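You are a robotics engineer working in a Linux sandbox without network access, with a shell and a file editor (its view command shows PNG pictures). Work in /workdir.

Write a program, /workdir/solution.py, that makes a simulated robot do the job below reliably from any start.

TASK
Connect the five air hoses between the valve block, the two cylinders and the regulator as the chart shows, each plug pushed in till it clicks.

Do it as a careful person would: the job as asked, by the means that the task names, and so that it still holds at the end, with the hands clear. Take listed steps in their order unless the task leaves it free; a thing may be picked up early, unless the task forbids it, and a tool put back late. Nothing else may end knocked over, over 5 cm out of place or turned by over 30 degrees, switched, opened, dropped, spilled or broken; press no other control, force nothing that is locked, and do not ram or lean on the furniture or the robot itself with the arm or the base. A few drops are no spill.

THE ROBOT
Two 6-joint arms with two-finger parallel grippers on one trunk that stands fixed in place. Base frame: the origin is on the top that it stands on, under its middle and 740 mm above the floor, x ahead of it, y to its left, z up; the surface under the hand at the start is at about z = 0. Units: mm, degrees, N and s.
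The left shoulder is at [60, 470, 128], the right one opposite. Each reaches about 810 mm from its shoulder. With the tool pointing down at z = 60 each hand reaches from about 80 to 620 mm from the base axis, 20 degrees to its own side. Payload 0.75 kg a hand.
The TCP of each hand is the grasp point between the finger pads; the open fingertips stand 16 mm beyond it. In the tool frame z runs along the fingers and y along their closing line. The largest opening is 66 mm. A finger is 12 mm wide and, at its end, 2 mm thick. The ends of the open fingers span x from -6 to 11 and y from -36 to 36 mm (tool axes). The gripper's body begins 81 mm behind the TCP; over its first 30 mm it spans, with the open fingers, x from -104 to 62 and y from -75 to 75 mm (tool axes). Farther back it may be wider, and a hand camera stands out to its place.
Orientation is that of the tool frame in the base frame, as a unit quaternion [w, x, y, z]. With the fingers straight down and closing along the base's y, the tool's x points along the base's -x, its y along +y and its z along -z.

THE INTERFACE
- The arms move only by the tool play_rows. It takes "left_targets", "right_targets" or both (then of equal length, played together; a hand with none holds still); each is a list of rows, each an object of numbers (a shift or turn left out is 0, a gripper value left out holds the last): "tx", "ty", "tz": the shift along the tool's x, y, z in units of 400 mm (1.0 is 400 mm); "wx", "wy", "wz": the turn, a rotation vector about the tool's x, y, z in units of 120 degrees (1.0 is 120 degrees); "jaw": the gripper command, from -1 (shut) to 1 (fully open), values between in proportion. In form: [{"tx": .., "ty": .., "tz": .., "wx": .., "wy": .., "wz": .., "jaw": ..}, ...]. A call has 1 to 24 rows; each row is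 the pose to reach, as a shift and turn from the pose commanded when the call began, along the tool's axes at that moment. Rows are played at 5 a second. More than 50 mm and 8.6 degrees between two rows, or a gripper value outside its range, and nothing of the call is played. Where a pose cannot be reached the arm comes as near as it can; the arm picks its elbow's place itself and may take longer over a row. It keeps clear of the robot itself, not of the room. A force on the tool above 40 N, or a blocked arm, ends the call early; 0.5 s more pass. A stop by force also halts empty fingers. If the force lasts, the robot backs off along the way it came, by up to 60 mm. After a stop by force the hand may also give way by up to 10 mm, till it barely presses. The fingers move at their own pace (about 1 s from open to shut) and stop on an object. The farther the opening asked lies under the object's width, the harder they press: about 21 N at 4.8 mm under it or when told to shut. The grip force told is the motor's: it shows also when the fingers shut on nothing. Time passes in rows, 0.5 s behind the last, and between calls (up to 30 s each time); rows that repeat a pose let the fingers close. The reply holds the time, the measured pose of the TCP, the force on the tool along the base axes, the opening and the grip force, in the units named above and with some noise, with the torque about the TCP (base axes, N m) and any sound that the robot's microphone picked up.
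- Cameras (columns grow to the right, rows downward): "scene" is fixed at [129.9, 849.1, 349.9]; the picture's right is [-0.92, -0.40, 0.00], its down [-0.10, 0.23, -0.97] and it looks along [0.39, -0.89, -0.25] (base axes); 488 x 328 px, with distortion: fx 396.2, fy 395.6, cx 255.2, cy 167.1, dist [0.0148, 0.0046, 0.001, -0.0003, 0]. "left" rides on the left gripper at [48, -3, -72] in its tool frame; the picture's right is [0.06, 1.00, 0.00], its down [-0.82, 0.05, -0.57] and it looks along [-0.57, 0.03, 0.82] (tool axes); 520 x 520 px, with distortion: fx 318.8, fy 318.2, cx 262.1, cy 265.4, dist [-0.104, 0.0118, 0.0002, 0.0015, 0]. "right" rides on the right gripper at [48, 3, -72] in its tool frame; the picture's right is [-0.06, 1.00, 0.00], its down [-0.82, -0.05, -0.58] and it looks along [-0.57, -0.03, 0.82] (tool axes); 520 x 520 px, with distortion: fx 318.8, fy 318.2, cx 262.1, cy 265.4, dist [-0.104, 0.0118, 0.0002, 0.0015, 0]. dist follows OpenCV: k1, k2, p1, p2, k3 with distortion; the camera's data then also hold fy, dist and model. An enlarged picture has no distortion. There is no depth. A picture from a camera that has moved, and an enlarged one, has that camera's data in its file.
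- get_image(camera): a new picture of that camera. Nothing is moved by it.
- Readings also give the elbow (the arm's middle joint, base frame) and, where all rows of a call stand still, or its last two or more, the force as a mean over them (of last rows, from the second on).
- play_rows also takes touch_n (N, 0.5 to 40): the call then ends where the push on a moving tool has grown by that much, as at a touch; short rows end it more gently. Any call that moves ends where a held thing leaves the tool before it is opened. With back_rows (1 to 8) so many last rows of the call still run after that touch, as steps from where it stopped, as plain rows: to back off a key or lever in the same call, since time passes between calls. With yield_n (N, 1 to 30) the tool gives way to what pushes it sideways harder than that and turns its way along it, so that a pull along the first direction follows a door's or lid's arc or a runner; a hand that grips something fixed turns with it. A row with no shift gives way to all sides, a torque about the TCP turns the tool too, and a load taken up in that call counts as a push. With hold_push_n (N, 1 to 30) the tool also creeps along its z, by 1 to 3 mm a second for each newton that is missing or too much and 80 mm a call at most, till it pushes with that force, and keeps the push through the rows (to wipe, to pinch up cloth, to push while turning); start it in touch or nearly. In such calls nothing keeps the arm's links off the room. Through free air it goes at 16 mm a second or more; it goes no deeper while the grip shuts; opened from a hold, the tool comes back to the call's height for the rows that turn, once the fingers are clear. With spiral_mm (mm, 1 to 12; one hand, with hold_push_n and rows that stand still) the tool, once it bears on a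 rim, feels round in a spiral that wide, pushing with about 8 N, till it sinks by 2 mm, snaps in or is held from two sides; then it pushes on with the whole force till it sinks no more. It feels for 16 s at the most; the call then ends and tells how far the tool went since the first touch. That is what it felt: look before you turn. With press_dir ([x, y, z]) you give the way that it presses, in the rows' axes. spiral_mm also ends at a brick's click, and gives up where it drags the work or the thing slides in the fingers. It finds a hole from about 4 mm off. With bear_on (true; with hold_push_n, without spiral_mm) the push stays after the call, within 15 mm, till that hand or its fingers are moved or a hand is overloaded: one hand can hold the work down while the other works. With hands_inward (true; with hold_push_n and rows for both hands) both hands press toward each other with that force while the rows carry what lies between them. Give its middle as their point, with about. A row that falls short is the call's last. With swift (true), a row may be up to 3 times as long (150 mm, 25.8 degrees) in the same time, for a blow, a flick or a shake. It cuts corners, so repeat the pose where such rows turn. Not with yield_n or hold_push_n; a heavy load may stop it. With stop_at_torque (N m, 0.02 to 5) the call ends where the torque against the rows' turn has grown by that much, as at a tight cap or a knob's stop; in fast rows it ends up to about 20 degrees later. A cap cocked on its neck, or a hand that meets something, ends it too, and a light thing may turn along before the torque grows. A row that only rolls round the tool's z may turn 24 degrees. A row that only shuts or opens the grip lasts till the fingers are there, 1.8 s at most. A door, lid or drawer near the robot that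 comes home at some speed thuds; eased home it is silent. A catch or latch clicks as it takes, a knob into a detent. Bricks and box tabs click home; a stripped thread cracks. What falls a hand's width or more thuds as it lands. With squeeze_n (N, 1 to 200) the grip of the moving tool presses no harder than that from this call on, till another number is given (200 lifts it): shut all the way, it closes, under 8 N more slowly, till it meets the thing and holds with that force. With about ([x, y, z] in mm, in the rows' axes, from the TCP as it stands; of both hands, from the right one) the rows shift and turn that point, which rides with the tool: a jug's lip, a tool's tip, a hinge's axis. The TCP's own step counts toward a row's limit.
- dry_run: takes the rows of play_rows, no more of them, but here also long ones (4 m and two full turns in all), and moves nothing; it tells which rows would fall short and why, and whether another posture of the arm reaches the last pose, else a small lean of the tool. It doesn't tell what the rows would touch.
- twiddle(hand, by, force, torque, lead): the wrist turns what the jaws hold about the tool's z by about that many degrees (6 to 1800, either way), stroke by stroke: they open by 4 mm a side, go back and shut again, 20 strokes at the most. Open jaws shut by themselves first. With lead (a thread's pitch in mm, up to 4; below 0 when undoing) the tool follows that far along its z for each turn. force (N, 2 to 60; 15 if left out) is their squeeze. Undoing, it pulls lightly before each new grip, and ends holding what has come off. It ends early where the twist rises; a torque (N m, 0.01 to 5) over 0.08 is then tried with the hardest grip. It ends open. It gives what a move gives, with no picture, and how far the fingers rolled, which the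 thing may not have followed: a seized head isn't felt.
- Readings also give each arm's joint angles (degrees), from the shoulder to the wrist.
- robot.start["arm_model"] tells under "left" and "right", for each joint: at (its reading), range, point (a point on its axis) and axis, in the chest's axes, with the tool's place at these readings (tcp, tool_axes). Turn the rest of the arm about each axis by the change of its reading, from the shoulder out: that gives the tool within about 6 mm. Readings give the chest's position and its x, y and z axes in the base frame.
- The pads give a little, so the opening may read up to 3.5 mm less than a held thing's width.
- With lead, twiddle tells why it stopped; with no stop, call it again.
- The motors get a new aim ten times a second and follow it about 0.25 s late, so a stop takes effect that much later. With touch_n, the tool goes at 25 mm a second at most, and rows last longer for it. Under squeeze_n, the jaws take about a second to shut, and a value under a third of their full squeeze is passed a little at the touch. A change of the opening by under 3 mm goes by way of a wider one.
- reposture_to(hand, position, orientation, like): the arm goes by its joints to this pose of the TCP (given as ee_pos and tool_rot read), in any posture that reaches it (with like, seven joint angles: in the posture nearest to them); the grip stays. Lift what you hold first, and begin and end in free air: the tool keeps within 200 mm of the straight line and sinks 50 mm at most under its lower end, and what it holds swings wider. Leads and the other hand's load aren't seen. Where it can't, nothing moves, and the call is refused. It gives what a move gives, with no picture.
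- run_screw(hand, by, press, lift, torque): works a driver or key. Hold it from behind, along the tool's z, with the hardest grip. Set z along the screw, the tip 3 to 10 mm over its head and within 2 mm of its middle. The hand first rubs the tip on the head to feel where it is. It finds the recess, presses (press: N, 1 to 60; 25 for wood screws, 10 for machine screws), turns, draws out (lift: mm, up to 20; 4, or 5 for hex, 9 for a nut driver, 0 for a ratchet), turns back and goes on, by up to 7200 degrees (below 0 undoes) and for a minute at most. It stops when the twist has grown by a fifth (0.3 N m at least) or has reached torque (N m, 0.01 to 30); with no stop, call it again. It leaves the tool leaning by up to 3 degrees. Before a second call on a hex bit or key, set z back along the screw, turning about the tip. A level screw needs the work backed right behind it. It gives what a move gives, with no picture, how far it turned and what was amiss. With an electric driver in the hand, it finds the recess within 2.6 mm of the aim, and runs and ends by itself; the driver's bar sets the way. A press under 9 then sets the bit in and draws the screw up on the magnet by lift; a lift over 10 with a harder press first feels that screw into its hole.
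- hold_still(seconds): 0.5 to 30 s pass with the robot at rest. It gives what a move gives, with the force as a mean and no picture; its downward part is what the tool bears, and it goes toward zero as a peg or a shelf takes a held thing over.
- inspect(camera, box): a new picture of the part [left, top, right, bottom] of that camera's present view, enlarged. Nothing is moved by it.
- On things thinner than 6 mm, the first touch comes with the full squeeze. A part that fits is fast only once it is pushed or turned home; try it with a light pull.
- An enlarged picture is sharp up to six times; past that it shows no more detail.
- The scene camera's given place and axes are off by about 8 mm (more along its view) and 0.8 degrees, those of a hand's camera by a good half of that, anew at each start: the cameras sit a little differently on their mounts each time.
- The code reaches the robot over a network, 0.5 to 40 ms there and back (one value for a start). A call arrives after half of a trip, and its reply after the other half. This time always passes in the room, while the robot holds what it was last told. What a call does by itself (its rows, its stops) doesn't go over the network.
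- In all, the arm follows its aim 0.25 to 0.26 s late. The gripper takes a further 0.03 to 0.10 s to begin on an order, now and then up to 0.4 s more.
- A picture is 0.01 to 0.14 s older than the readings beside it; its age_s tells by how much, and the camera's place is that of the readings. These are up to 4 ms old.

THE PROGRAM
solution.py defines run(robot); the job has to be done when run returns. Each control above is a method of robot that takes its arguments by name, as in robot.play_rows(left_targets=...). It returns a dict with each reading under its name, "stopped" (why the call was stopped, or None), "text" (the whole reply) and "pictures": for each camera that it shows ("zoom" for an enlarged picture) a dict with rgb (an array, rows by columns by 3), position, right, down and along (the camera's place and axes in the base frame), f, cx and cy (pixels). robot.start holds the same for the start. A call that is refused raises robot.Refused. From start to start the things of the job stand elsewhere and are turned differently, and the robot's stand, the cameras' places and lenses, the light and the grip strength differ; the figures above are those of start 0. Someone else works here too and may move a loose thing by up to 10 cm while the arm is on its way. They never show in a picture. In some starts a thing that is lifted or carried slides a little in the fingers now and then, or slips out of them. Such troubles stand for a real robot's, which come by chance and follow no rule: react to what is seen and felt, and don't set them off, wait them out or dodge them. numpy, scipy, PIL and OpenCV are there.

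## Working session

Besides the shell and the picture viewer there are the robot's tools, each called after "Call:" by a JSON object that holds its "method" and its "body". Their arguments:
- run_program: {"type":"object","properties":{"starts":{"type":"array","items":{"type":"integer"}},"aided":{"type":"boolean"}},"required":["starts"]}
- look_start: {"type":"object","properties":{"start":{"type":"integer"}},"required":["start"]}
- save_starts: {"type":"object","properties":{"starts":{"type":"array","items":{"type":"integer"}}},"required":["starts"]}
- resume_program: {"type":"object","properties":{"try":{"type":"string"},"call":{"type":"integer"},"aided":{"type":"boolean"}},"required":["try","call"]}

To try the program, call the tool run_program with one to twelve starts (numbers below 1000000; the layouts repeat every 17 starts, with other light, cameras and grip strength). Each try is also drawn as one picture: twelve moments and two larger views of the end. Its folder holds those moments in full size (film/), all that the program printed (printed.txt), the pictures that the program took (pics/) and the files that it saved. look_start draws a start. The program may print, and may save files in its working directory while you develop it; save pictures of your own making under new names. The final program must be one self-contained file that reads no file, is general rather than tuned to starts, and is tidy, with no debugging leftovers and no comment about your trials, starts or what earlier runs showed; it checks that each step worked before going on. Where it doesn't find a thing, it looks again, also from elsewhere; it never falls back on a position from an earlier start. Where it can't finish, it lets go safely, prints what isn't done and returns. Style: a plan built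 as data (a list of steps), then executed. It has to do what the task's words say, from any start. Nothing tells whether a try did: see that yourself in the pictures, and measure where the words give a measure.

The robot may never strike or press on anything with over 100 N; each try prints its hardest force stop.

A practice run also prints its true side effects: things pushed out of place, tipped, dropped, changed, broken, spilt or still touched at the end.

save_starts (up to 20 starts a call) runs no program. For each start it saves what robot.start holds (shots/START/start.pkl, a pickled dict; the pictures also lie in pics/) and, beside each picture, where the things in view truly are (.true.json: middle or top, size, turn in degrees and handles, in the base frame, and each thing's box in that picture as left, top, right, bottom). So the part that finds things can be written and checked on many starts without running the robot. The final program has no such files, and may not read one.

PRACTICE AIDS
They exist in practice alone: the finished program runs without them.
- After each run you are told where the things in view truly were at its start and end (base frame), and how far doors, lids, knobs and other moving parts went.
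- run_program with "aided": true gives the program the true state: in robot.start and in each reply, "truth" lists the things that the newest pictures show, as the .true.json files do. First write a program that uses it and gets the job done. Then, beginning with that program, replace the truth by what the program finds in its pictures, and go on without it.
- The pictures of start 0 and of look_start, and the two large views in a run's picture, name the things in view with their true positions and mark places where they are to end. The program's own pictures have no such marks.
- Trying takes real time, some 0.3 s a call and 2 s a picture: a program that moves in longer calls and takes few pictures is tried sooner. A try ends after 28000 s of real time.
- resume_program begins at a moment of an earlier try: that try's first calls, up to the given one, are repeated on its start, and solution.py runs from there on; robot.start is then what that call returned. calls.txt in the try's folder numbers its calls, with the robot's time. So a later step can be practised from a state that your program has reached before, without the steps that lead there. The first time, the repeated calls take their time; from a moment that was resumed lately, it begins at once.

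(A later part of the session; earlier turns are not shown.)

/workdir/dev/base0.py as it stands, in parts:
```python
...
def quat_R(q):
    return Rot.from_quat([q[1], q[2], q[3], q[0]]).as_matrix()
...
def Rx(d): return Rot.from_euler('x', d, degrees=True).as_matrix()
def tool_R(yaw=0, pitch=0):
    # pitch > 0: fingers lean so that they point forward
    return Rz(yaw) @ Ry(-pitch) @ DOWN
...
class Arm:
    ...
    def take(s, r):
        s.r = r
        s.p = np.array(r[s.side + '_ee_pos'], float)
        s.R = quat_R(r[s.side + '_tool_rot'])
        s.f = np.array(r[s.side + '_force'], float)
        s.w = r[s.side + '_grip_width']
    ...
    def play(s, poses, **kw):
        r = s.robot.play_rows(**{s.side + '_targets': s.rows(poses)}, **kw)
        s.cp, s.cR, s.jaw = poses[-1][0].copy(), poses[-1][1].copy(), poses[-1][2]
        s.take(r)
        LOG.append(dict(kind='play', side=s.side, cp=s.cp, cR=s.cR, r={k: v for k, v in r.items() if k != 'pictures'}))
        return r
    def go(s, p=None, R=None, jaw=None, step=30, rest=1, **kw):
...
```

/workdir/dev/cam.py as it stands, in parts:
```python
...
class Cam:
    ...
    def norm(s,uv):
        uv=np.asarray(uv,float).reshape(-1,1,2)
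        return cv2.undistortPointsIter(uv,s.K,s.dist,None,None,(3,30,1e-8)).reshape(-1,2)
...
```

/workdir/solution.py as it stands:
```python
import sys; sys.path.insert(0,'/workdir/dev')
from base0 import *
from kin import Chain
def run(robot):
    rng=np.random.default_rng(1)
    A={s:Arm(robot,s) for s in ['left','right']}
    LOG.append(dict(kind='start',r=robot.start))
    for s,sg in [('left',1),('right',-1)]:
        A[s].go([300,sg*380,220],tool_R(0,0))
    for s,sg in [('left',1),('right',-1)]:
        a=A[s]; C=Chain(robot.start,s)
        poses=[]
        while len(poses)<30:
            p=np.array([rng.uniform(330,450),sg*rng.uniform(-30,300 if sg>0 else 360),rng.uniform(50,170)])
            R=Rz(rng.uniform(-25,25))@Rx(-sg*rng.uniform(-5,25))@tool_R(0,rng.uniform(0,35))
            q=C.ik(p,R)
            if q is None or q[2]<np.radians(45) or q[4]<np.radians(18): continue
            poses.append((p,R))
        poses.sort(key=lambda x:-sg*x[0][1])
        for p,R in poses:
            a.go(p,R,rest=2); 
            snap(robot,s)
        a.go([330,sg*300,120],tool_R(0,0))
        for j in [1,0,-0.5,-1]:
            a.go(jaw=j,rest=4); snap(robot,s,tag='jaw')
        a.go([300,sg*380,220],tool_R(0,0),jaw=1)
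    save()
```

View /workdir/v/m.png

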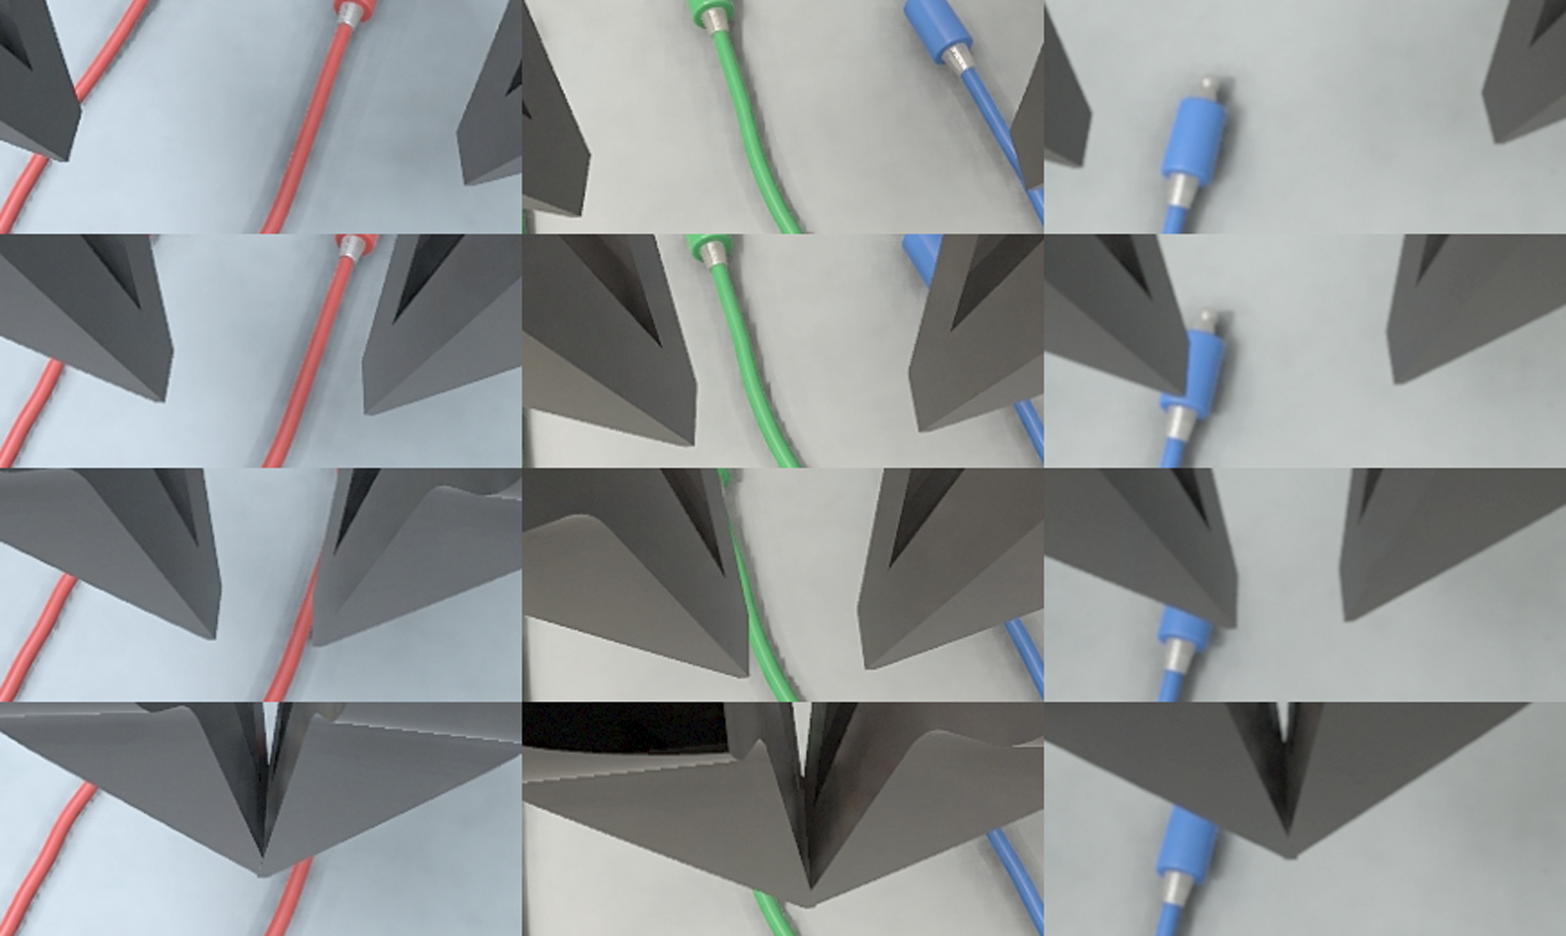

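```bash
cd /workdir; cat > dev/kin2.py <<'EOF'
import numpy as np, cv2
from scipy.spatial.transform import Rotation as Rot
def rx(a): c,s=np.cos(a),np.sin(a); return np.array([[1,0,0],[0,c,-s],[0,s,c]])
def ry(a): c,s=np.cos(a),np.sin(a); return np.array([[c,0,s],[0,1,0],[-s,0,c]])
def rz(a): c,s=np.cos(a),np.sin(a); return np.array([[c,-s,0],[s,c,0],[0,0,1]])
class Chain2:
    def __init__(s,start,side):
        m=start['arm_model'][side]; P=np.array(m['point'])
        s.o=P[1]+np.array([0,0,128.]); s.L=[np.linalg.norm(P[3]-P[1]),np.linalg.norm(P[5]-P[3]),np.linalg.norm(m['tcp']-P[5])]
    def fk(s,q):
        A=rz(q[0])@ry(q[1]); B=A@ry(q[2]); R=B@rz(q[3])@ry(q[4])@rz(q[5])
        return s.o+A[:,2]*s.L[0]+B[:,2]*s.L[1]+R[:,2]*s.L[2],R
    def ik(s,p,R):
        w=p-R[:,2]*s.L[2]-s.o; d=np.linalg.norm(w); a,b=s.L[:2]
        if d>=a+b: return None
        q0=np.arctan2(w[1],w[0]); q2=np.arccos((d*d-a*a-b*b)/(2*a*b))
        q1=np.arccos(w[2]/d)-np.arctan2(b*np.sin(q2),a+b*np.cos(q2))
        W=(rz(q0)@ry(q1+q2)).T@R
        return np.array([q0,q1,q2,np.arctan2(W[1,2],W[0,2]),np.arccos(W[2,2]),np.arctan2(W[2,1],-W[2,0])])
EOF
cat > dev/e3.py <<'EOF'
import sys; sys.path.insert(0,'/workdir/dev')
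from base0 import *
from kin2 import *
np.set_printoptions(suppress=True,linewidth=200)
def run(robot):
    A={s:Arm(robot,s) for s in ['left','right']}
    out=[]
    A['right'].go([300,-380,220])
    a=A['left']; C=Chain2(robot.start,'left'); print(C.L)
    def rec(tag):
        out.append((tag,a.r['time_s'],np.degrees(C.ik(a.cp,a.cR)),np.degrees(C.ik(a.p,a.R)),a.f,a.p-a.cp))
    p0=np.array([440,60,70.]); R0=Rx(-15)@tool_R(0,28)
    a.go(p0,R0); rec('go'); print(a.r['left_joint angles'],np.degrees(C.ik(a.p,a.R)).round(2))
    q0=C.ik(p0,R0); x=0
    for d in [0.25]*6+[-0.25]*14+[0.25]*12:
        x+=d; a.play([(*C.fk(q0+np.radians(x)*np.array([1,-1,1,1,1,1])),1)]); rec('step')
    for i in range(3):
        r=robot.hold_still(seconds=3); a.take(r); rec('hold')
    rng=np.random.default_rng(0)
    for amp,dec,n in [(1.5,0.75,10),(1.5,0.85,16),(2.5,0.8,14)]:
      for rep in (1,2):
       for k in range(3):
        a.go(p0+rng.normal(size=3)*[10,20,8]+[-10,0,10],R0); a.go(p0,R0); rec('go')
        seq=[(*C.fk(q0+np.radians(amp*(-dec)**i)*np.array([.5,1,-1,.6,.6,.6])),1) for i in range(n if rep==1 else min(n,11)) for _ in range(rep)]
        a.play(seq+[(p0,R0,1)]); rec(f'dither {amp} {dec} {rep}')
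    pickle.dump(out,open('out.pkl','wb'))
EOF
cp dev/e3.py solution.py
```

```text
(no output)
```

Call:
{"method": "run_program", "body": {"starts": [2]}}

```text
start 2: the program ran to its end; ended at 149 s after 91 calls; force stops 0; side effects: none; picture: runs/005_start2/film.png
truly, at the start (base frame, mm): red air hose middle [332.0, 227.0, 4.0]; red hose plug middle [464.0, 250.0, 9.0], turned -98.0 degrees; red hose plug middle [452.0, 167.0, 9.0], turned -98.0 degrees; yellow air hose middle [253.0, -31.0, 4.0]; yellow hose plug middle [382.0, 8.0, 9.0], turned -91.0 degrees; yellow hose plug middle [380.0, -79.0, 9.0], turned -91.0 degrees; green air hose middle [316.0, -255.0, 4.0]; green hose plug middle [429.0, -182.0, 9.0], turned -76.0 degrees; green hose plug middle [450.0, -264.0, 9.0], turned -76.0 degrees; black air hose middle [342.0, -108.0, 5.0]; black hose plug middle [458.0, -48.0, 8.0], turned -81.0 degrees; black hose plug middle [478.0, -132.0, 8.0], turned -85.0 degrees; blue air hose middle [314.0, -429.0, 4.0]; blue hose plug middle [425.0, -353.0, 9.0], turned -74.0 degrees; blue hose plug middle [448.0, -434.0, 9.0], turned -74.0 degrees; hose chart middle [692.0, 43.0, 197.0], turned -97.0 degrees
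truly, at the end (base frame, mm): red air hose middle [332.0, 227.0, 4.0]; red hose plug middle [464.0, 250.0, 9.0], turned -98.0 degrees; red hose plug middle [452.0, 167.0, 9.0], turned -98.0 degrees; yellow air hose middle [253.0, -31.0, 4.0]; yellow hose plug middle [382.0, 8.0, 9.0], turned -91.0 degrees; yellow hose plug middle [380.0, -79.0, 9.0], turned -91.0 degrees; green air hose middle [316.0, -255.0, 4.0]; green hose plug middle [450.0, -264.0, 9.0], turned -76.0 degrees; black air hose middle [342.0, -108.0, 5.0]; black hose plug middle [458.0, -48.0, 8.0], turned -81.0 degrees; black hose plug middle [478.0, -132.0, 8.0], turned -85.0 degrees; blue air hose middle [314.0, -429.0, 4.0]; blue hose plug middle [425.0, -353.0, 9.0], turned -74.0 degrees; blue hose plug middle [448.0, -434.0, 9.0], turned -74.0 degrees; hose chart middle [692.0, 43.0, 197.0], turned -97.0 degrees
[np.float64(305.8489332987774), np.float64(300.09348543412267), np.float64(199.82324689585042)]
[51.9, 26.9, 0.0, 87.1, -21.1, 38.9, 69.2] [-51.95  38.14  75.75  21.16  39.04 -69.32]
```

```bash
cd /workdir; python3 - <<'EOF'
import pickle, numpy as np
np.set_printoptions(suppress=True,linewidth=200)
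O=pickle.load(open('runs/005_start2/out.pkl','rb'))
q0=O[0][2]
for i,(tag,t,qc,q,f,dp) in enumerate(O):
    if tag=='go' and i>0 and i%4: continue
    print(tag,t,round(qc[0]-q0[0],2),(q-qc).round(2),f.round(0),dp.round(1))
EOF
```

```text
go 4.7 0.0 [-0.1  -0.53 -0.48 -0.44  0.78  0.16] [0. 1. 3.] [-0.5 -1.1  6.8]
step 5.4 0.25 [ 0.   -0.36 -0.34 -0.71  0.22  0.18] [ 1. -1.  2.] [-0.2 -1.7  4.8]
step 6.1 0.5 [-0.26 -0.06 -0.44 -0.17  0.36 -0.19] [ 3. -3.  1.] [-1.1 -2.7  2.8]
step 6.8 0.75 [-0.09  0.17 -0.51 -0.41  0.22  0.1 ] [ 2. -4.  0.] [-0.1 -2.3  1. ]
step 7.6 1.0 [-0.23  0.43 -0.47 -0.12  0.16 -0.03] [ 4. -5.  0.] [-0.7 -2.8 -1.5]
step 8.3 1.25 [-0.07  0.66 -0.19 -0.19 -0.11 -0.18] [ 4. -5. -2.] [-0.5 -1.3 -5.2]
step 9.0 1.5 [-0.28  0.86 -0.35 -0.08 -0.09 -0.33] [ 6. -6. -1.] [-1.3 -3.  -5.9]
step 9.7 1.25 [-0.04  0.63 -0.17  0.06  0.39 -0.08] [ 4. -5. -2.] [-0.4  0.8 -5.5]
step 10.6 1.0 [ 0.15  0.33  0.34 -0.25  0.25  0.12] [ 0.  0. -2.] [-1.   3.1 -5.8]
step 11.4 0.75 [ 0.18  0.1   0.56 -0.11  0.03 -0.33] [-1.  3.  0.] [-0.9  3.5 -4.6]
step 12.1 0.5 [ 0.16 -0.11  0.54  0.12  0.22 -0.2 ] [-4.  4. -0.] [-0.6  3.9 -2.5]
step 12.8 0.25 [ 0.17 -0.38  0.49 -0.2   0.17  0.03] [-4.  4.  1.] [-0.7  3.1  0.1]
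step 13.5 0.0 [ 0.07 -0.5   0.49  0.01  0.24 -0.18] [-4.  6.  1.] [-1.   2.8  1.4]
step 14.2 -0.25 [ 0.15 -0.59  0.66  0.08  0.23 -0.16] [-5.  7.  1.] [-0.8  4.   1.3]
step 15.0 -0.5 [ 0.24 -0.55  0.59 -0.05  0.44  0.18] [-6.  7.  1.] [-0.3  4.8  0.9]
step 15.7 -0.75 [ 0.21 -0.67  0.64  0.1   0.26 -0.22] [-3.  4.  3.] [-0.1  4.4  2.1]
step 16.4 -1.0 [ 0.09 -0.44  0.4   0.19  0.36 -0.14] [-5.  8. -0.] [-0.3  3.1  1.3]
step 17.1 -1.25 [ 0.3  -0.53  0.45 -0.26  0.58  0.65] [-6.  8.  1.] [0.1 4.9 1.3]
step 17.8 -1.5 [ 0.25 -0.54  0.55  0.06  0.36  0.1 ] [-5.  7.  1.] [0.2 4.6 1.2]
step 18.6 -1.75 [ 0.25 -0.53  0.48  0.1   0.05 -0.09] [-4.  6.  2.] [0.9 3.4 2.2]
step 19.3 -2.0 [ 0.37 -0.71  0.69 -0.28  0.03  0.29] [-4.  7.  2.] [0.7 4.5 2.3]
step 20.0 -1.75 [ 0.03 -0.44  0.47  0.05 -0.22 -0.57] [-1.  2.  1.] [-0.6  1.2  1.7]
step 20.7 -1.5 [-0.15 -0.15  0.12 -0.26 -0.09 -0.04] [1. 0. 2.] [-1.8 -1.1  0.7]
step 21.5 -1.25 [-0.18  0.09  0.18  0.1  -0.17 -0.24] [ 2. -4.  0.] [-1.6 -0.7 -1.7]
step 22.3 -1.0 [-0.02  0.34  0.24 -0.16 -0.26 -0.07] [ 4. -6. -2.] [-1.1  0.2 -4.6]
step 23.0 -0.75 [-0.08  0.54  0.1  -0.29 -0.13  0.09] [ 4. -6. -2.] [-1.6 -0.3 -5.9]
step 23.7 -0.5 [-0.14  0.8  -0.12 -0.41  0.29  0.18] [ 3. -4. -2.] [-2.2 -0.3 -7.7]
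step 24.4 -0.25 [-0.1   1.02 -0.29 -0.48  0.07 -0.03] [ 5. -6. -2.] [-1.5 -1.2 -8.5]
step 25.1 0.0 [-0.14  1.12 -0.23 -0.52  0.02 -0.19] [  8. -10.  -3.] [-2.  -1.4 -9.8]
step 25.9 0.25 [-0.23  1.25 -0.28 -0.18 -0.14 -0.29] [  7. -10.  -2.] [ -1.7  -2.2 -10.3]
step 26.6 0.5 [-0.09  1.07 -0.33 -0.51 -0.17  0.08] [ 7. -8. -3.] [-1.  -2.1 -8.4]
step 27.3 0.75 [-0.21  1.14 -0.23 -0.36 -0.23 -0.29] [ 7. -9. -2.] [-1.9 -2.5 -9.5]
step 28.0 1.0 [-0.15  0.97 -0.21 -0.63 -0.06  0.  ] [ 7. -9. -4.] [-2.  -1.9 -8.4]
hold 31.5 1.0 [-0.13  0.84 -0.08 -0.6  -0.05 -0.11] [ 6. -7. -3.] [-2.2 -1.3 -8. ]
hold 35.0 1.0 [-0.11  0.74 -0.01 -0.63 -0.02 -0.07] [ 6. -6. -3.] [-2.3 -0.9 -7.5]
hold 38.6 1.0 [-0.09  0.7  -0.03 -0.66  0.02 -0.01] [ 3. -4. -3.] [-2.2 -0.8 -7.1]
go 40.4 0.0 [-0.13 -0.05 -0.12 -0.2   0.41 -0.19] [-6.  7.  2.] [-1.3 -0.3  0.5]
dither 1.5 0.75 1 43.1 0.0 [-0.1   0.85 -0.1  -0.26  0.19  0.09] [ 4. -4. -3.] [-1.6  0.  -8.1]
dither 1.5 0.75 1 47.7 0.0 [-0.03  0.62 -0.01  0.17  0.09 -0.37] [ 5. -6. -0.] [-0.4  0.7 -6. ]
go 49.5 0.0 [-0.12 -0.46  0.55  0.21 -0.03 -0.56] [-6.  8.  0.] [-1.9  1.2  1.2]
dither 1.5 0.75 1 52.2 0.0 [ 0.07  0.4  -0.05 -0.48  0.22  0.1 ] [ 1. -2. -2.] [-0.7  0.8 -4.2]
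dither 1.5 0.75 2 58.8 0.0 [ 0.05  0.53  0.19 -0.3  -0.06  0.1 ] [ 2. -4. -0.] [-1.1  1.1 -6.5]
go 61.0 0.0 [-0.08 -0.5   0.7   0.01 -0.21 -0.44] [-6.  6.  0.] [-2.3  1.3  0.7]
dither 1.5 0.75 2 65.8 0.0 [-0.13  0.21  0.18  0.32  0.04 -0.54] [ 3. -3.  0.] [-1.1  0.5 -3. ]
dither 1.5 0.75 2 72.3 0.0 [ 0.04  0.26  0.2  -0.18  0.24  0.11] [-2.  4. -2.] [-1.1  1.9 -4.3]
go 74.2 0.0 [ 0.14 -0.46  0.64 -0.29 -0.14  0.12] [-5.  8.  0.] [-1.1  2.5  0.4]
dither 1.5 0.85 1 78.1 0.0 [-0.08  0.26  0.17  0.12  0.27 -0.33] [ 1. -1. -1.] [-1.4  1.3 -3.9]
dither 1.5 0.85 1 83.9 0.0 [-0.03  0.55  0.02 -0.38  0.34  0.29] [ 2. -4. -1.] [-1.7  1.  -6.2]
go 85.7 0.0 [ 0.02  0.55 -0.09 -0.62  0.57  0.67] [ 2. -2. -3.] [-1.7  1.3 -6. ]
dither 1.5 0.85 1 89.6 0.0 [-0.04  0.53 -0.06 -0.23  0.04  0.01] [ 2. -4. -2.] [-0.9 -0.2 -5. ]
dither 1.5 0.85 2 96.6 0.0 [ 0.11  0.5  -0.31 -0.02  0.29 -0.02] [ 5. -6.  0.] [ 1.1  0.7 -3.3]
go 98.4 0.0 [ 0.01 -0.63  0.47  0.34  0.4  -0.29] [-5.  7.  0.] [-0.9  3.   2.8]
dither 1.5 0.85 2 103.6 0.0 [-0.    0.41 -0.02 -0.2   0.02  0.28] [-1.  1. -0.] [-0.6  0.1 -4. ]
dither 1.5 0.85 2 110.5 0.0 [-0.04  0.2   0.29 -0.05  0.35 -0.04] [-2.  2. -1.] [-1.8  2.1 -4.3]
go 112.4 0.0 [-0.26 -0.6   0.74  0.19  0.09 -0.55] [-5.  7.  1.] [-3.6  1.3  1.1]
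dither 2.5 0.8 1 115.9 0.0 [-0.05  0.57  0.04 -0.35  0.3   0.24] [ 4. -5. -2.] [-1.8  0.9 -6.5]
dither 2.5 0.8 1 121.7 0.0 [ 0.03  0.54 -0.07 -0.27  0.39  0.18] [-2.  4. -2.] [-0.8  1.3 -5.5]
go 123.5 0.0 [ 0.2  -0.47  0.43 -0.58  0.46  0.5 ] [-5.  6.  1.] [-1.2  3.5  0.8]
dither 2.5 0.8 1 127.0 0.0 [ 0.09  0.55 -0.24 -0.44  0.42  0.37] [-2.  1. -2.] [-0.2  0.9 -4.7]
dither 2.5 0.8 2 134.4 0.0 [-0.02  0.44 -0.04 -0.    0.18 -0.2 ] [-0.  0. -2.] [-0.5  0.6 -4.3]
go 136.6 0.0 [ 0.1  -0.2   0.06 -0.17  0.17 -0.15] [-5.  7.  1.] [0.2 1.1 1.2]
dither 2.5 0.8 2 141.7 0.0 [-0.1   0.14  0.02  0.34  0.39 -0.68] [-1.  2. -1.] [-0.7  1.  -1.8]
dither 2.5 0.8 2 148.7 0.0 [ 0.06  0.37 -0.2  -0.06  0.5  -0.12] [-0.  1. -3.] [ 0.2  1.3 -3. ]
```

```bash
cd /workdir; cat >> dev/kin2.py <<'EOF'
    def jac(s,q):
        A0=rz(q[0]); A=A0@ry(q[1]); B=A@ry(q[2]); Cc=B@rz(q[3]); R=Cc@ry(q[4])
        e=s.o+A[:,2]*s.L[0]; w=e+B[:,2]*s.L[1]; p=w+R[:,2]*s.L[2]
        ax=np.array([[0,0,1],A0[:,1],A0[:,1],B[:,2],Cc[:,1],R[:,2]]); pt=np.array([s.o,s.o,e,w,w,w])
        return np.vstack([np.cross(ax,p-pt).T,ax.T])
EOF
cat > /tmp/t.py <<'EOF'
import sys; sys.path.insert(0,'/workdir/dev')
from base0 import *; from kin2 import *
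np.set_printoptions(suppress=True,linewidth=200)
for run in [0,1,2]:
  L=pickle.load(open(f'/workdir/runs/004_start{run}/log.pkl','rb'))
  for side in ['left','right']:
    C=Chain2(L[0]['r'],side); X=[];Y=[]
    for e in L:
        if e['kind']=='play' and e['side']==side:
            r=e['r']; q=C.ik(np.array(r[side+'_ee_pos']),quat_R(r[side+'_tool_rot'])); qc=C.ik(e['cp'],e['cR']); J=C.jac(q)
            X.append(q-qc); Y.append(J[:3].T@np.array(r[side+'_force'])/1000+J[3:].T@np.array(r[side+'_moment']))
    X=np.array(X);Y=np.array(Y)
    print(run,side,'k',np.array([np.polyfit(X[:,j],Y[:,j],1)[0] for j in range(6)]).round(1),'corr',np.array([np.corrcoef(X[:,j],Y[:,j])[0,1] for j in range(6)]).round(2),'mean',np.degrees(X.mean(0)).round(2),'sd',np.degrees(X.std(0)).round(2))
EOF
python3 /tmp/t.py
```

```text
0 left k [  8.6  -5.4 270.7   2.4  -6.5  -0.9] corr [ 0.07 -0.08  0.82  0.07 -0.02 -0.14] mean [ 0.02  0.19  0.24 -0.27 -0.09  0.04] sd [0.23 0.65 0.49 0.33 0.32 0.38]
0 right k [ 25.9  20.8 218.2   8.8  20.7  -0.6] corr [ 0.19  0.24  0.77  0.3   0.08 -0.1 ] mean [-0.06  0.18 -0.05  0.26 -0.02 -0.18] sd [0.17 0.63 0.51 0.37 0.33 0.37]
1 left k [ 23.4  18.5 277.8   3.1 -22.6  -2.5] corr [ 0.13  0.28  0.78  0.1  -0.07 -0.32] mean [ 0.07  0.17  0.18 -0.27 -0.1   0.1 ] sd [0.16 0.63 0.39 0.31 0.26 0.32]
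1 right k [ 69.6  33.2 230.9   5.7 -25.6   1.3] corr [ 0.36  0.38  0.73  0.2  -0.1   0.14] mean [-0.05  0.04  0.07  0.16  0.01 -0.09] sd [0.15 0.55 0.37 0.33 0.29 0.28]
2 left k [ 27.5   5.  206.1  -0.5 -42.3  -1.9] corr [ 0.28  0.09  0.78 -0.02 -0.16 -0.27] mean [ 0.05  0.03  0.32 -0.19 -0.04  0.07] sd [0.24 0.71 0.51 0.38 0.33 0.38]
2 right k [  3.9  18.3 199.5  14.4 -25.9  -1.2] corr [ 0.04  0.19  0.75  0.43 -0.1  -0.23] mean [-0.    0.11  0.07  0.27  0.   -0.06] sd [0.24 0.58 0.51 0.31 0.3  0.43]
```

```bash
cd /workdir; cat > dev/p1_geom.py <<'EOF'
"""Connects the five air hoses of the cylinder test bench as its chart shows."""
from collections import namedtuple

import cv2
import numpy as np
from scipy.spatial.transform import Rotation

# ---------------------------------------------------------------- the things of the job (mm)

CHART = {"yellow": ("1", "F2"), "red": ("2", "F1"), "green": ("3", "P2"),
         "black": ("4", "P1"), "blue": ("IN", "OUT")}
# The ports stand in one row on the bench: each one's place along it, leftward from port 3.
PORT_ROW = {"F1": 270.0, "F2": 180.0, "1": 100.0, "2": 50.0, "3": 0.0, "4": -50.0,
            "IN": -100.0, "P1": -215.0, "P2": -315.0, "OUT": -400.0}
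PORT_HEIGHT = 45.0
HOLE_WIDTH = 8.0

SIDES = {"left": 1.0, "right": -1.0}
UP = np.array([0.0, 0.0, 1.0])


# ---------------------------------------------------------------- geometry

Pose = namedtuple("Pose", "p R")


def unit(v):
    return v / np.linalg.norm(v, axis=-1, keepdims=True)


def turn(axis, angle):
    """Rotation matrices about the x, y or z axis (0, 1, 2) by angles in radians."""
    angle = np.asarray(angle, float)
    i, j = (axis + 1) % 3, (axis + 2) % 3
    R = np.zeros(angle.shape + (3, 3))
    R[..., axis, axis] = 1.0
    R[..., i, i] = R[..., j, j] = np.cos(angle)
    R[..., j, i] = np.sin(angle)
    R[..., i, j] = -R[..., j, i]
    return R


def from_rotvec(v):
    return cv2.Rodrigues(np.asarray(v, float))[0]


def to_rotvec(R):
    return Rotation.from_matrix(R).as_rotvec()


def tool_axes(yaw, pitch, roll=0.0):
    """Fingers down, leaning ahead by pitch, rolled about the heading, which is yaw (degrees)."""
    yaw, pitch, roll = np.radians([yaw, pitch, roll])
    return turn(2, yaw) @ turn(0, roll) @ turn(1, np.pi - pitch)


def heading(yaw):
    return np.array([np.cos(np.radians(yaw)), np.sin(np.radians(yaw)), 0.0])


def yaw_of(v):
    return float(np.degrees(np.arctan2(v[1], v[0])))


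def wrap(degrees):
    return (degrees + 180.0) % 360.0 - 180.0


def blend(a, b, share):
    return Pose(a.p + (b.p - a.p) * share, a.R @ from_rotvec(to_rotvec(a.R.T @ b.R) * share))


def robust_fit(residuals, x, step, rounds, priors=0, first_scale=30.0):
    """Gauss-Newton with outliers fading out; the first `priors` residuals always count fully."""
    x = np.array(x, float)
    for i in range(rounds):
        r = residuals(x)
        J = np.array([residuals(x + d) - r for d in np.eye(len(x)) * step]).T / step
        weight = 1.0 / (1.0 + (r / max(2.5, first_scale * 0.5 ** i)) ** 2)
        weight[:priors] = 1.0
        x -= np.linalg.solve(J.T @ (J * weight[:, None]), J.T @ (weight * r))
    return x


class Chain:
    """The ideal arm: a turning shoulder, two links in a plane and a ball wrist."""

    def __init__(self, start, side):
        model = start["arm_model"][side]
        points = np.array(model["point"])
        self.shoulder = points[1] + np.array(start["chest position"])
        self.upper = np.linalg.norm(points[3] - points[1])
        self.fore = np.linalg.norm(points[5] - points[3])
        self.hand = np.linalg.norm(np.array(model["tcp"]) - points[5])

    def forward(self, q):
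        upper = turn(2, q[..., 0]) @ turn(1, q[..., 1])
        fore = upper @ turn(1, q[..., 2])
        R = fore @ turn(2, q[..., 3]) @ turn(1, q[..., 4]) @ turn(2, q[..., 5])
        reach = upper[..., 2] * self.upper + fore[..., 2] * self.fore + R[..., 2] * self.hand
        return Pose(self.shoulder + reach, R)

    def inverse(self, pose):
        """Joint angles for a pose; out of reach, those of the arm stretched toward it."""
        wrist = pose.p - pose.R[:, 2] * self.hand - self.shoulder
        span, a, b = np.linalg.norm(wrist), self.upper, self.fore
        swing = np.arctan2(wrist[1], wrist[0])
        elbow = np.arccos(np.clip((span ** 2 - a * a - b * b) / (2 * a * b), -1, 1))
        lean = np.arccos(wrist[2] / span) - np.arctan2(b * np.sin(elbow), a + b * np.cos(elbow))
        W = (turn(2, swing) @ turn(1, lean + elbow)).T @ pose.R
        return np.array([swing, lean, elbow, np.arctan2(W[1, 2], W[0, 2]),
                         np.arccos(np.clip(W[2, 2], -1, 1)), np.arctan2(W[2, 1], -W[2, 0])])

    def jacobian(self, q):
        swung = turn(2, q[0])
        upper = swung @ turn(1, q[1])
        fore = upper @ turn(1, q[2])
        rolled = fore @ turn(2, q[3])
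        hand = rolled @ turn(1, q[4])
        elbow = upper[:, 2] * self.upper
        wrist = elbow + fore[:, 2] * self.fore
        axes = np.array([UP, swung[:, 1], swung[:, 1], fore[:, 2], rolled[:, 1], hand[:, 2]])
        points = np.array([0 * UP, 0 * UP, elbow, wrist, wrist, wrist])
        return np.vstack([np.cross(axes, wrist + hand[:, 2] * self.hand - points).T, axes.T])


def given_camera_pose(picture):
    u, _, vt = np.linalg.svd(np.array([picture[k] for k in ("right", "down", "along")], float).T)
    return Pose(np.array(picture["position"], float), u @ vt)


def read_pose(reply, side):
    w, x, y, z = reply[side + "_tool_rot"]
    return Pose(np.array(reply[side + "_ee_pos"], float), Rotation.from_quat([x, y, z, w]).as_matrix())


class Kinematics:
    """Maps the motors' angles to where the tool and its camera truly are.

    `error` holds the joints' zero errors, the shift and tilt of the arm's foot, and the shift
    and tilt of the camera on its mount (mm and degrees); SPREAD is how large they may be.
    """
    SPREAD = np.array([0.8, 0.8, 0.8, 3.0, 3.0, 3.0] + [6.0, 4.0, 3.0] + [0.4] * 3 + [5.0] * 3 + [0.5] * 3)

    def __init__(self, start, side):
        self.chain = Chain(start, side)
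        tool, camera = read_pose(start, side), given_camera_pose(start["pictures"][side])
        self.mount = Pose(tool.R.T @ (camera.p - tool.p), tool.R.T @ camera.R)
        self.error = np.zeros(18)

    def tool(self, q, error=None):
        error = self.error if error is None else error
        p, R = self.chain.forward(q + np.radians(error[:6]))
        tilt, foot = from_rotvec(np.radians(error[9:12])), self.chain.shoulder
        return Pose((p - foot) @ tilt.T + foot + error[6:9], tilt @ R)

    def joints(self, pose):
        tilt, foot = from_rotvec(np.radians(self.error[9:12])), self.chain.shoulder
        ideal = Pose((pose.p - foot - self.error[6:9]) @ tilt + foot, tilt.T @ pose.R)
        return self.chain.inverse(ideal) - np.radians(self.error[:6])

    def camera_on_tool(self, error=None):
        error = self.error if error is None else error
        return Pose(self.mount.p + error[12:15], from_rotvec(np.radians(error[15:])) @ self.mount.R)

    def camera(self, q, error=None):
        tool, mount = self.tool(q, error), self.camera_on_tool(error)
        return Pose(tool.p + tool.R @ mount.p, tool.R @ mount.R)

    def joints_of_picture(self, picture):
        camera = given_camera_pose(picture)
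        R = camera.R @ self.mount.R.T
        return self.chain.inverse(Pose(camera.p - R @ self.mount.p, R))


class View:
    """A hand camera's picture, placed in the room by the arm's present calibration."""

    def __init__(self, picture, kinematics):
        self.rgb = picture["rgb"]
        self.kinematics = kinematics
        self.q = kinematics.joints_of_picture(picture)
        self.focal = np.array([picture["f"], picture.get("fy", picture["f"])], float)
        self.centre = np.array([picture["cx"], picture["cy"]], float)
        self.dist = np.array(picture.get("dist", np.zeros(5)), float)
        self.place()

    def place(self):
        self.pose = self.kinematics.camera(self.q)
        self.tool = self.kinematics.tool(self.q)

    def distorted(self, n):
        k1, k2, p1, p2, k3 = self.dist
        x, y = n[..., 0], n[..., 1]
        r2 = np.minimum(x * x + y * y, 2.5)
        radial = 1 + r2 * (k1 + r2 * (k2 + r2 * k3))
        return np.stack([x * radial + 2 * p1 * x * y + p2 * (r2 + 2 * x * x),
                         y * radial + p1 * (r2 + 2 * y * y) + 2 * p2 * x * y], -1)

    def slopes(self, pixels):
        """The undistorted x/z and y/z of the pixels' rays, in the camera's own axes."""
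        seen = (np.asarray(pixels, float) - self.centre) / self.focal
        n = seen.copy()
        for _ in range(12):
            n += seen - self.distorted(n)
        return n

    def rays(self, pixels):
        n = self.slopes(pixels)
        return np.concatenate([n, np.ones(n.shape[:-1] + (1,))], -1) @ self.pose.R.T

    def on_level(self, pixels, z):
        rays = self.rays(pixels)
        return self.pose.p + rays * ((z - self.pose.p[2]) / np.minimum(rays[..., 2:], -1e-3))

    def depth(self, points):
        return (points - self.pose.p) @ self.pose.R[:, 2]

    def project(self, points):
        X = (points - self.pose.p) @ self.pose.R
        return self.distorted(X[..., :2] / np.maximum(X[..., 2:], 1.0)) * self.focal + self.centre

    def contains(self, pixels, margin=1.0):
        size = np.array(self.rgb.shape[1::-1])
        return np.all((pixels >= margin) & (pixels <= size - 1 - margin), axis=-1)


def sample(image, pixels):
    """The image's values at sub-pixel places."""
    flat = pixels.reshape(-1, 2).astype(np.float32)
    padded = np.concatenate([flat, np.zeros((-len(flat) % 1024, 2), np.float32)]).reshape(-1, 1024, 2)
    values = cv2.remap(image, padded, None, cv2.INTER_LINEAR, borderMode=cv2.BORDER_REPLICATE)
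    values = values.reshape((-1,) + image.shape[2:])[:len(flat)]
    return values.reshape(pixels.shape[:-1] + image.shape[2:])
EOF
cat > dev/p2_calib.py <<'EOF'


# ---------------------------------------------------------------- ports and calibration

Hole = namedtuple("Hole", "pixel width")


def find_holes(rgb):
    """The ports' holes: dark ellipses inside a ring of brass."""
    image = rgb.astype(np.float32)
    red, green, blue = image.transpose(2, 0, 1)
    brass = ((red + green) / 2 - blue > 0.33 * (image.mean(2) + 15)) & (green > 0.55 * red) & (green < 1.1 * red)
    holes = []
    for level in (30, 40, 50, 65, 85, 110):
        count, labels, stats, centres = cv2.connectedComponentsWithStats((red < level).astype(np.uint8), connectivity=4)
        for i in range(1, count):
            x, y, w, h, area = stats[i]
            pad = int(max(3, 0.6 * max(w, h)))
            if not 8 <= area <= 20000 or area < 0.55 * w * h or max(w, h) > 3 * min(w, h):
                continue
            if min(x, y) < pad or x + w + pad > red.shape[1] or y + h + pad > red.shape[0]:
                continue
            if any(np.linalg.norm(centres[i] - hole.pixel) < hole.width for hole in holes):
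                continue
            box = np.s_[y - pad:y + h + pad, x - pad:x + w + pad]
            hole = measure_hole(labels[box] == i, red[box], brass[box])
            if hole:
                holes.append(Hole(hole.pixel + [x - pad, y - pad], hole.width))
    return holes


def measure_hole(blob, red, brass):
    grid = np.dstack(np.indices(blob.shape)[::-1]).astype(float)
    offset = grid - grid[blob].mean(0)
    spread = np.cov(grid[blob].T) + np.eye(2) / 12
    radius = np.sqrt(np.einsum("...i,ij,...j", offset, np.linalg.inv(spread), offset)) / 2
    core, ring = radius < 0.6, (radius > 1.45) & (radius < 1.9)
    if ring.sum() < 5 or not core.any() or brass[ring].mean() < 0.85 or brass[core].mean() > 0.5:
        return None
    dark, light = np.median(red[core]), np.median(red[ring])
    if (blob != (radius < 1)).sum() > 0.12 * blob.sum() + 3 or light < 1.5 * dark:
        return None
    weight = (np.clip((light - red) / (light - dark) * 2 - 0.5, 0, 1) * (radius < 1.5)).ravel()
    points = grid.reshape(-1, 2)
    spread = np.cov(points.T, aweights=weight, bias=True)
    return Hole(weight @ points / weight.sum(), 4 * np.sqrt(np.linalg.eigvalsh(spread)[1]))


def port_places(bench):
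    x, y, yaw = bench
    return np.array([x, y, PORT_HEIGHT]) + np.outer(list(PORT_ROW.values()), heading(yaw + 90))
EOF
cat > /tmp/t.py <<'EOF'
import pickle,time
exec(open('/workdir/dev/p1_geom.py').read()+open('/workdir/dev/p2_calib.py').read())
np.set_printoptions(suppress=True,linewidth=200)
D=pickle.load(open('/workdir/dev/feat2.pkl','rb'))
for run in [0,1,2]:
  L=pickle.load(open(f'/workdir/runs/004_start{run}/log.pkl','rb')); d=D[run]
  K={s:Kinematics(L[0]['r'],s) for s in SIDES}
  pics=[e for e in L if e['kind']=='pic' and not e['tag']]
  obs={s:[] for s in SIDES}; VV={s:[] for s in SIDES}
  for e,v in zip(pics,d['V']):
    s=e['cam']; V=View(e['r']['pictures'][s],K[s]); VV[s].append(V)
    for h in v['holes']: obs[s].append((V.q,h[0],h[3],0.15))
    for n,k in v['plugs']: obs[s].append((V.q,n,10+k,0.8))
  O={s:[np.array(c) for c in zip(*obs[s])] for s in SIDES}
  x0=np.r_[d['P'][4][:2],0,-2,np.zeros(36)]; sig=np.r_[100,100,10,5,Kinematics.SPREAD,Kinematics.SPREAD]
  def res(x):
    r=[(x-x0)/sig]; P=np.vstack([port_places(x[:3]),d['PL']+x[3]*d['AX']])
    for i,s in enumerate(SIDES):
        q,n,k,sd=O[s]; c=K[s].camera(q,x[4+18*i:22+18*i]); X=np.einsum('ni,nij->nj',P[k]-c.p,c.R)
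        r.append(((X[:,:2]-n*X[:,2:])/sd[:,None]).ravel())
    return np.concatenate(r)
  t=time.time(); x=robust_fit(res,x0,1e-3,12,40,200); print(run,x[:4].round(2),np.median(np.abs(res(x))),time.time()-t)
  for i,s in enumerate(SIDES):
    K[s].error=x[4+18*i:22+18*i]; print(' ',K[s].error.round(1))
    g=np.percentile([v.rgb.max(2) for v in VV[s]],80,axis=0).astype(np.float32)
    up=cv2.resize(g,None,fx=4,fy=4,interpolation=cv2.INTER_CUBIC); m=up<(np.median(g[100:180,200:320])+50)/2
    ys,xs=np.nonzero(m); P=(np.c_[xs,ys]+0.5)/4-0.5; V=VV[s][0]; M=K[s].camera_on_tool(); out=[]
    for sg in (1,-1):
        sel=(sg*(P[:,0]-262)>0)&(P[:,1]>150)&(P[:,1]<330)&(np.abs(P[:,0]-262)<200)
        c=P[sel][(-sg*P[sel,0]*0.7-P[sel,1]).argmax()]
        sel2=sel&(P[:,1]<c[1]+45)
        c2=P[sel2][(-sg*P[sel2,0]+0.1*P[sel2,1]).argmax()]
        for cc,yy in ((c,33.5),(c2,33)):
          ray=M.R@np.r_[V.slopes(cc),1]; out.append(ray)
    for a,b in ((out[0],out[2]),(out[1],out[3])):
        a=a/a[2];b=b/b[2]; t=66/(a[1]-b[1]); print('    ',(M.p+a*t).round(1),(M.p+b*t).round(1),end='')
    print()
EOF
python3 /tmp/t.py
```

```text
0 [508.5   44.8    0.02  -0.84] 0.5095460277467962 0.5303575992584229
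  [-0.1  0.2 -0.3 -0.  -1.7 -1.6 -6.4  2.  -2.  -0.2 -0.2 -0.   1.6 -2.8  0.4  0.  -0.6 -0. ]
     [ 8.3 32.2 16.8] [  8.9 -33.8  16.8]     [-1.9 32.2 17. ] [ -1.4 -33.8  17. ]
  [-0.5  0.2  0.1  2.1  2.2 -1.3  9.7 -2.2 -0.9  0.2 -0.4 -0.1  0.2 -3.7  5.  -0.2  0.2 -0. ]
     [ 9.3 33.5 15.8] [  9.2 -32.5  15.8]     [-0.7 33.4 16. ] [ -0.9 -32.6  16. ]
1 [507.54  44.79   0.04  -2.04] 0.46022108624999747 0.5452232360839844
  [ 0.2 -0.2  0.1 -0.5 -0.1  0.6 -0.1 -0.9 -1.8 -0.  -0.1  0.  -0.4  0.4  0.1 -0.1 -0.1  0. ]
     [ 8.5 33.6 16.5] [  9.  -32.4  16.5]     [-1.6 33.7 16.8] [ -1.1 -32.3  16.8]
  [ 0.1  0.  -0.1 -0.4  0.9 -0.6  1.9 -0.2 -0.4 -0.1  0.   0.   0.9 -0.2  1.4 -0.1 -0.2 -0. ]
     [ 7.7 33.8 16. ] [  7.9 -32.2  16. ]     [-2.4 33.7 16.1] [ -2.1 -32.3  16.1]
2 [507.11  -5.33   0.04  -2.51] 0.5137198764830468 0.45328831672668457
  [-1.3 -0.3  0.4  5.2  3.4 -5.5  9.8 -5.1 -3.2  0.7 -0.4 -0.3  1.  -0.8 -3.9  0.   0.2 -0.1]
     [ 6.7 33.3 15.4] [  7.  -32.7  15.4]     [-3.2 33.3 15.3] [ -3.5 -32.7  15.3]
  [-0.2  0.3 -0.2  0.9 -0.4 -0.4 -2.9 -0.4 -0.3  0.1 -0.1 -0.  -8.9  1.6  7.8 -0.3 -0.  -0. ]
     [ 8.1 32.6 16.1] [  8.3 -33.4  16.1]     [-2.  32.4 16.3] [ -2.1 -33.6  16.3]
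```

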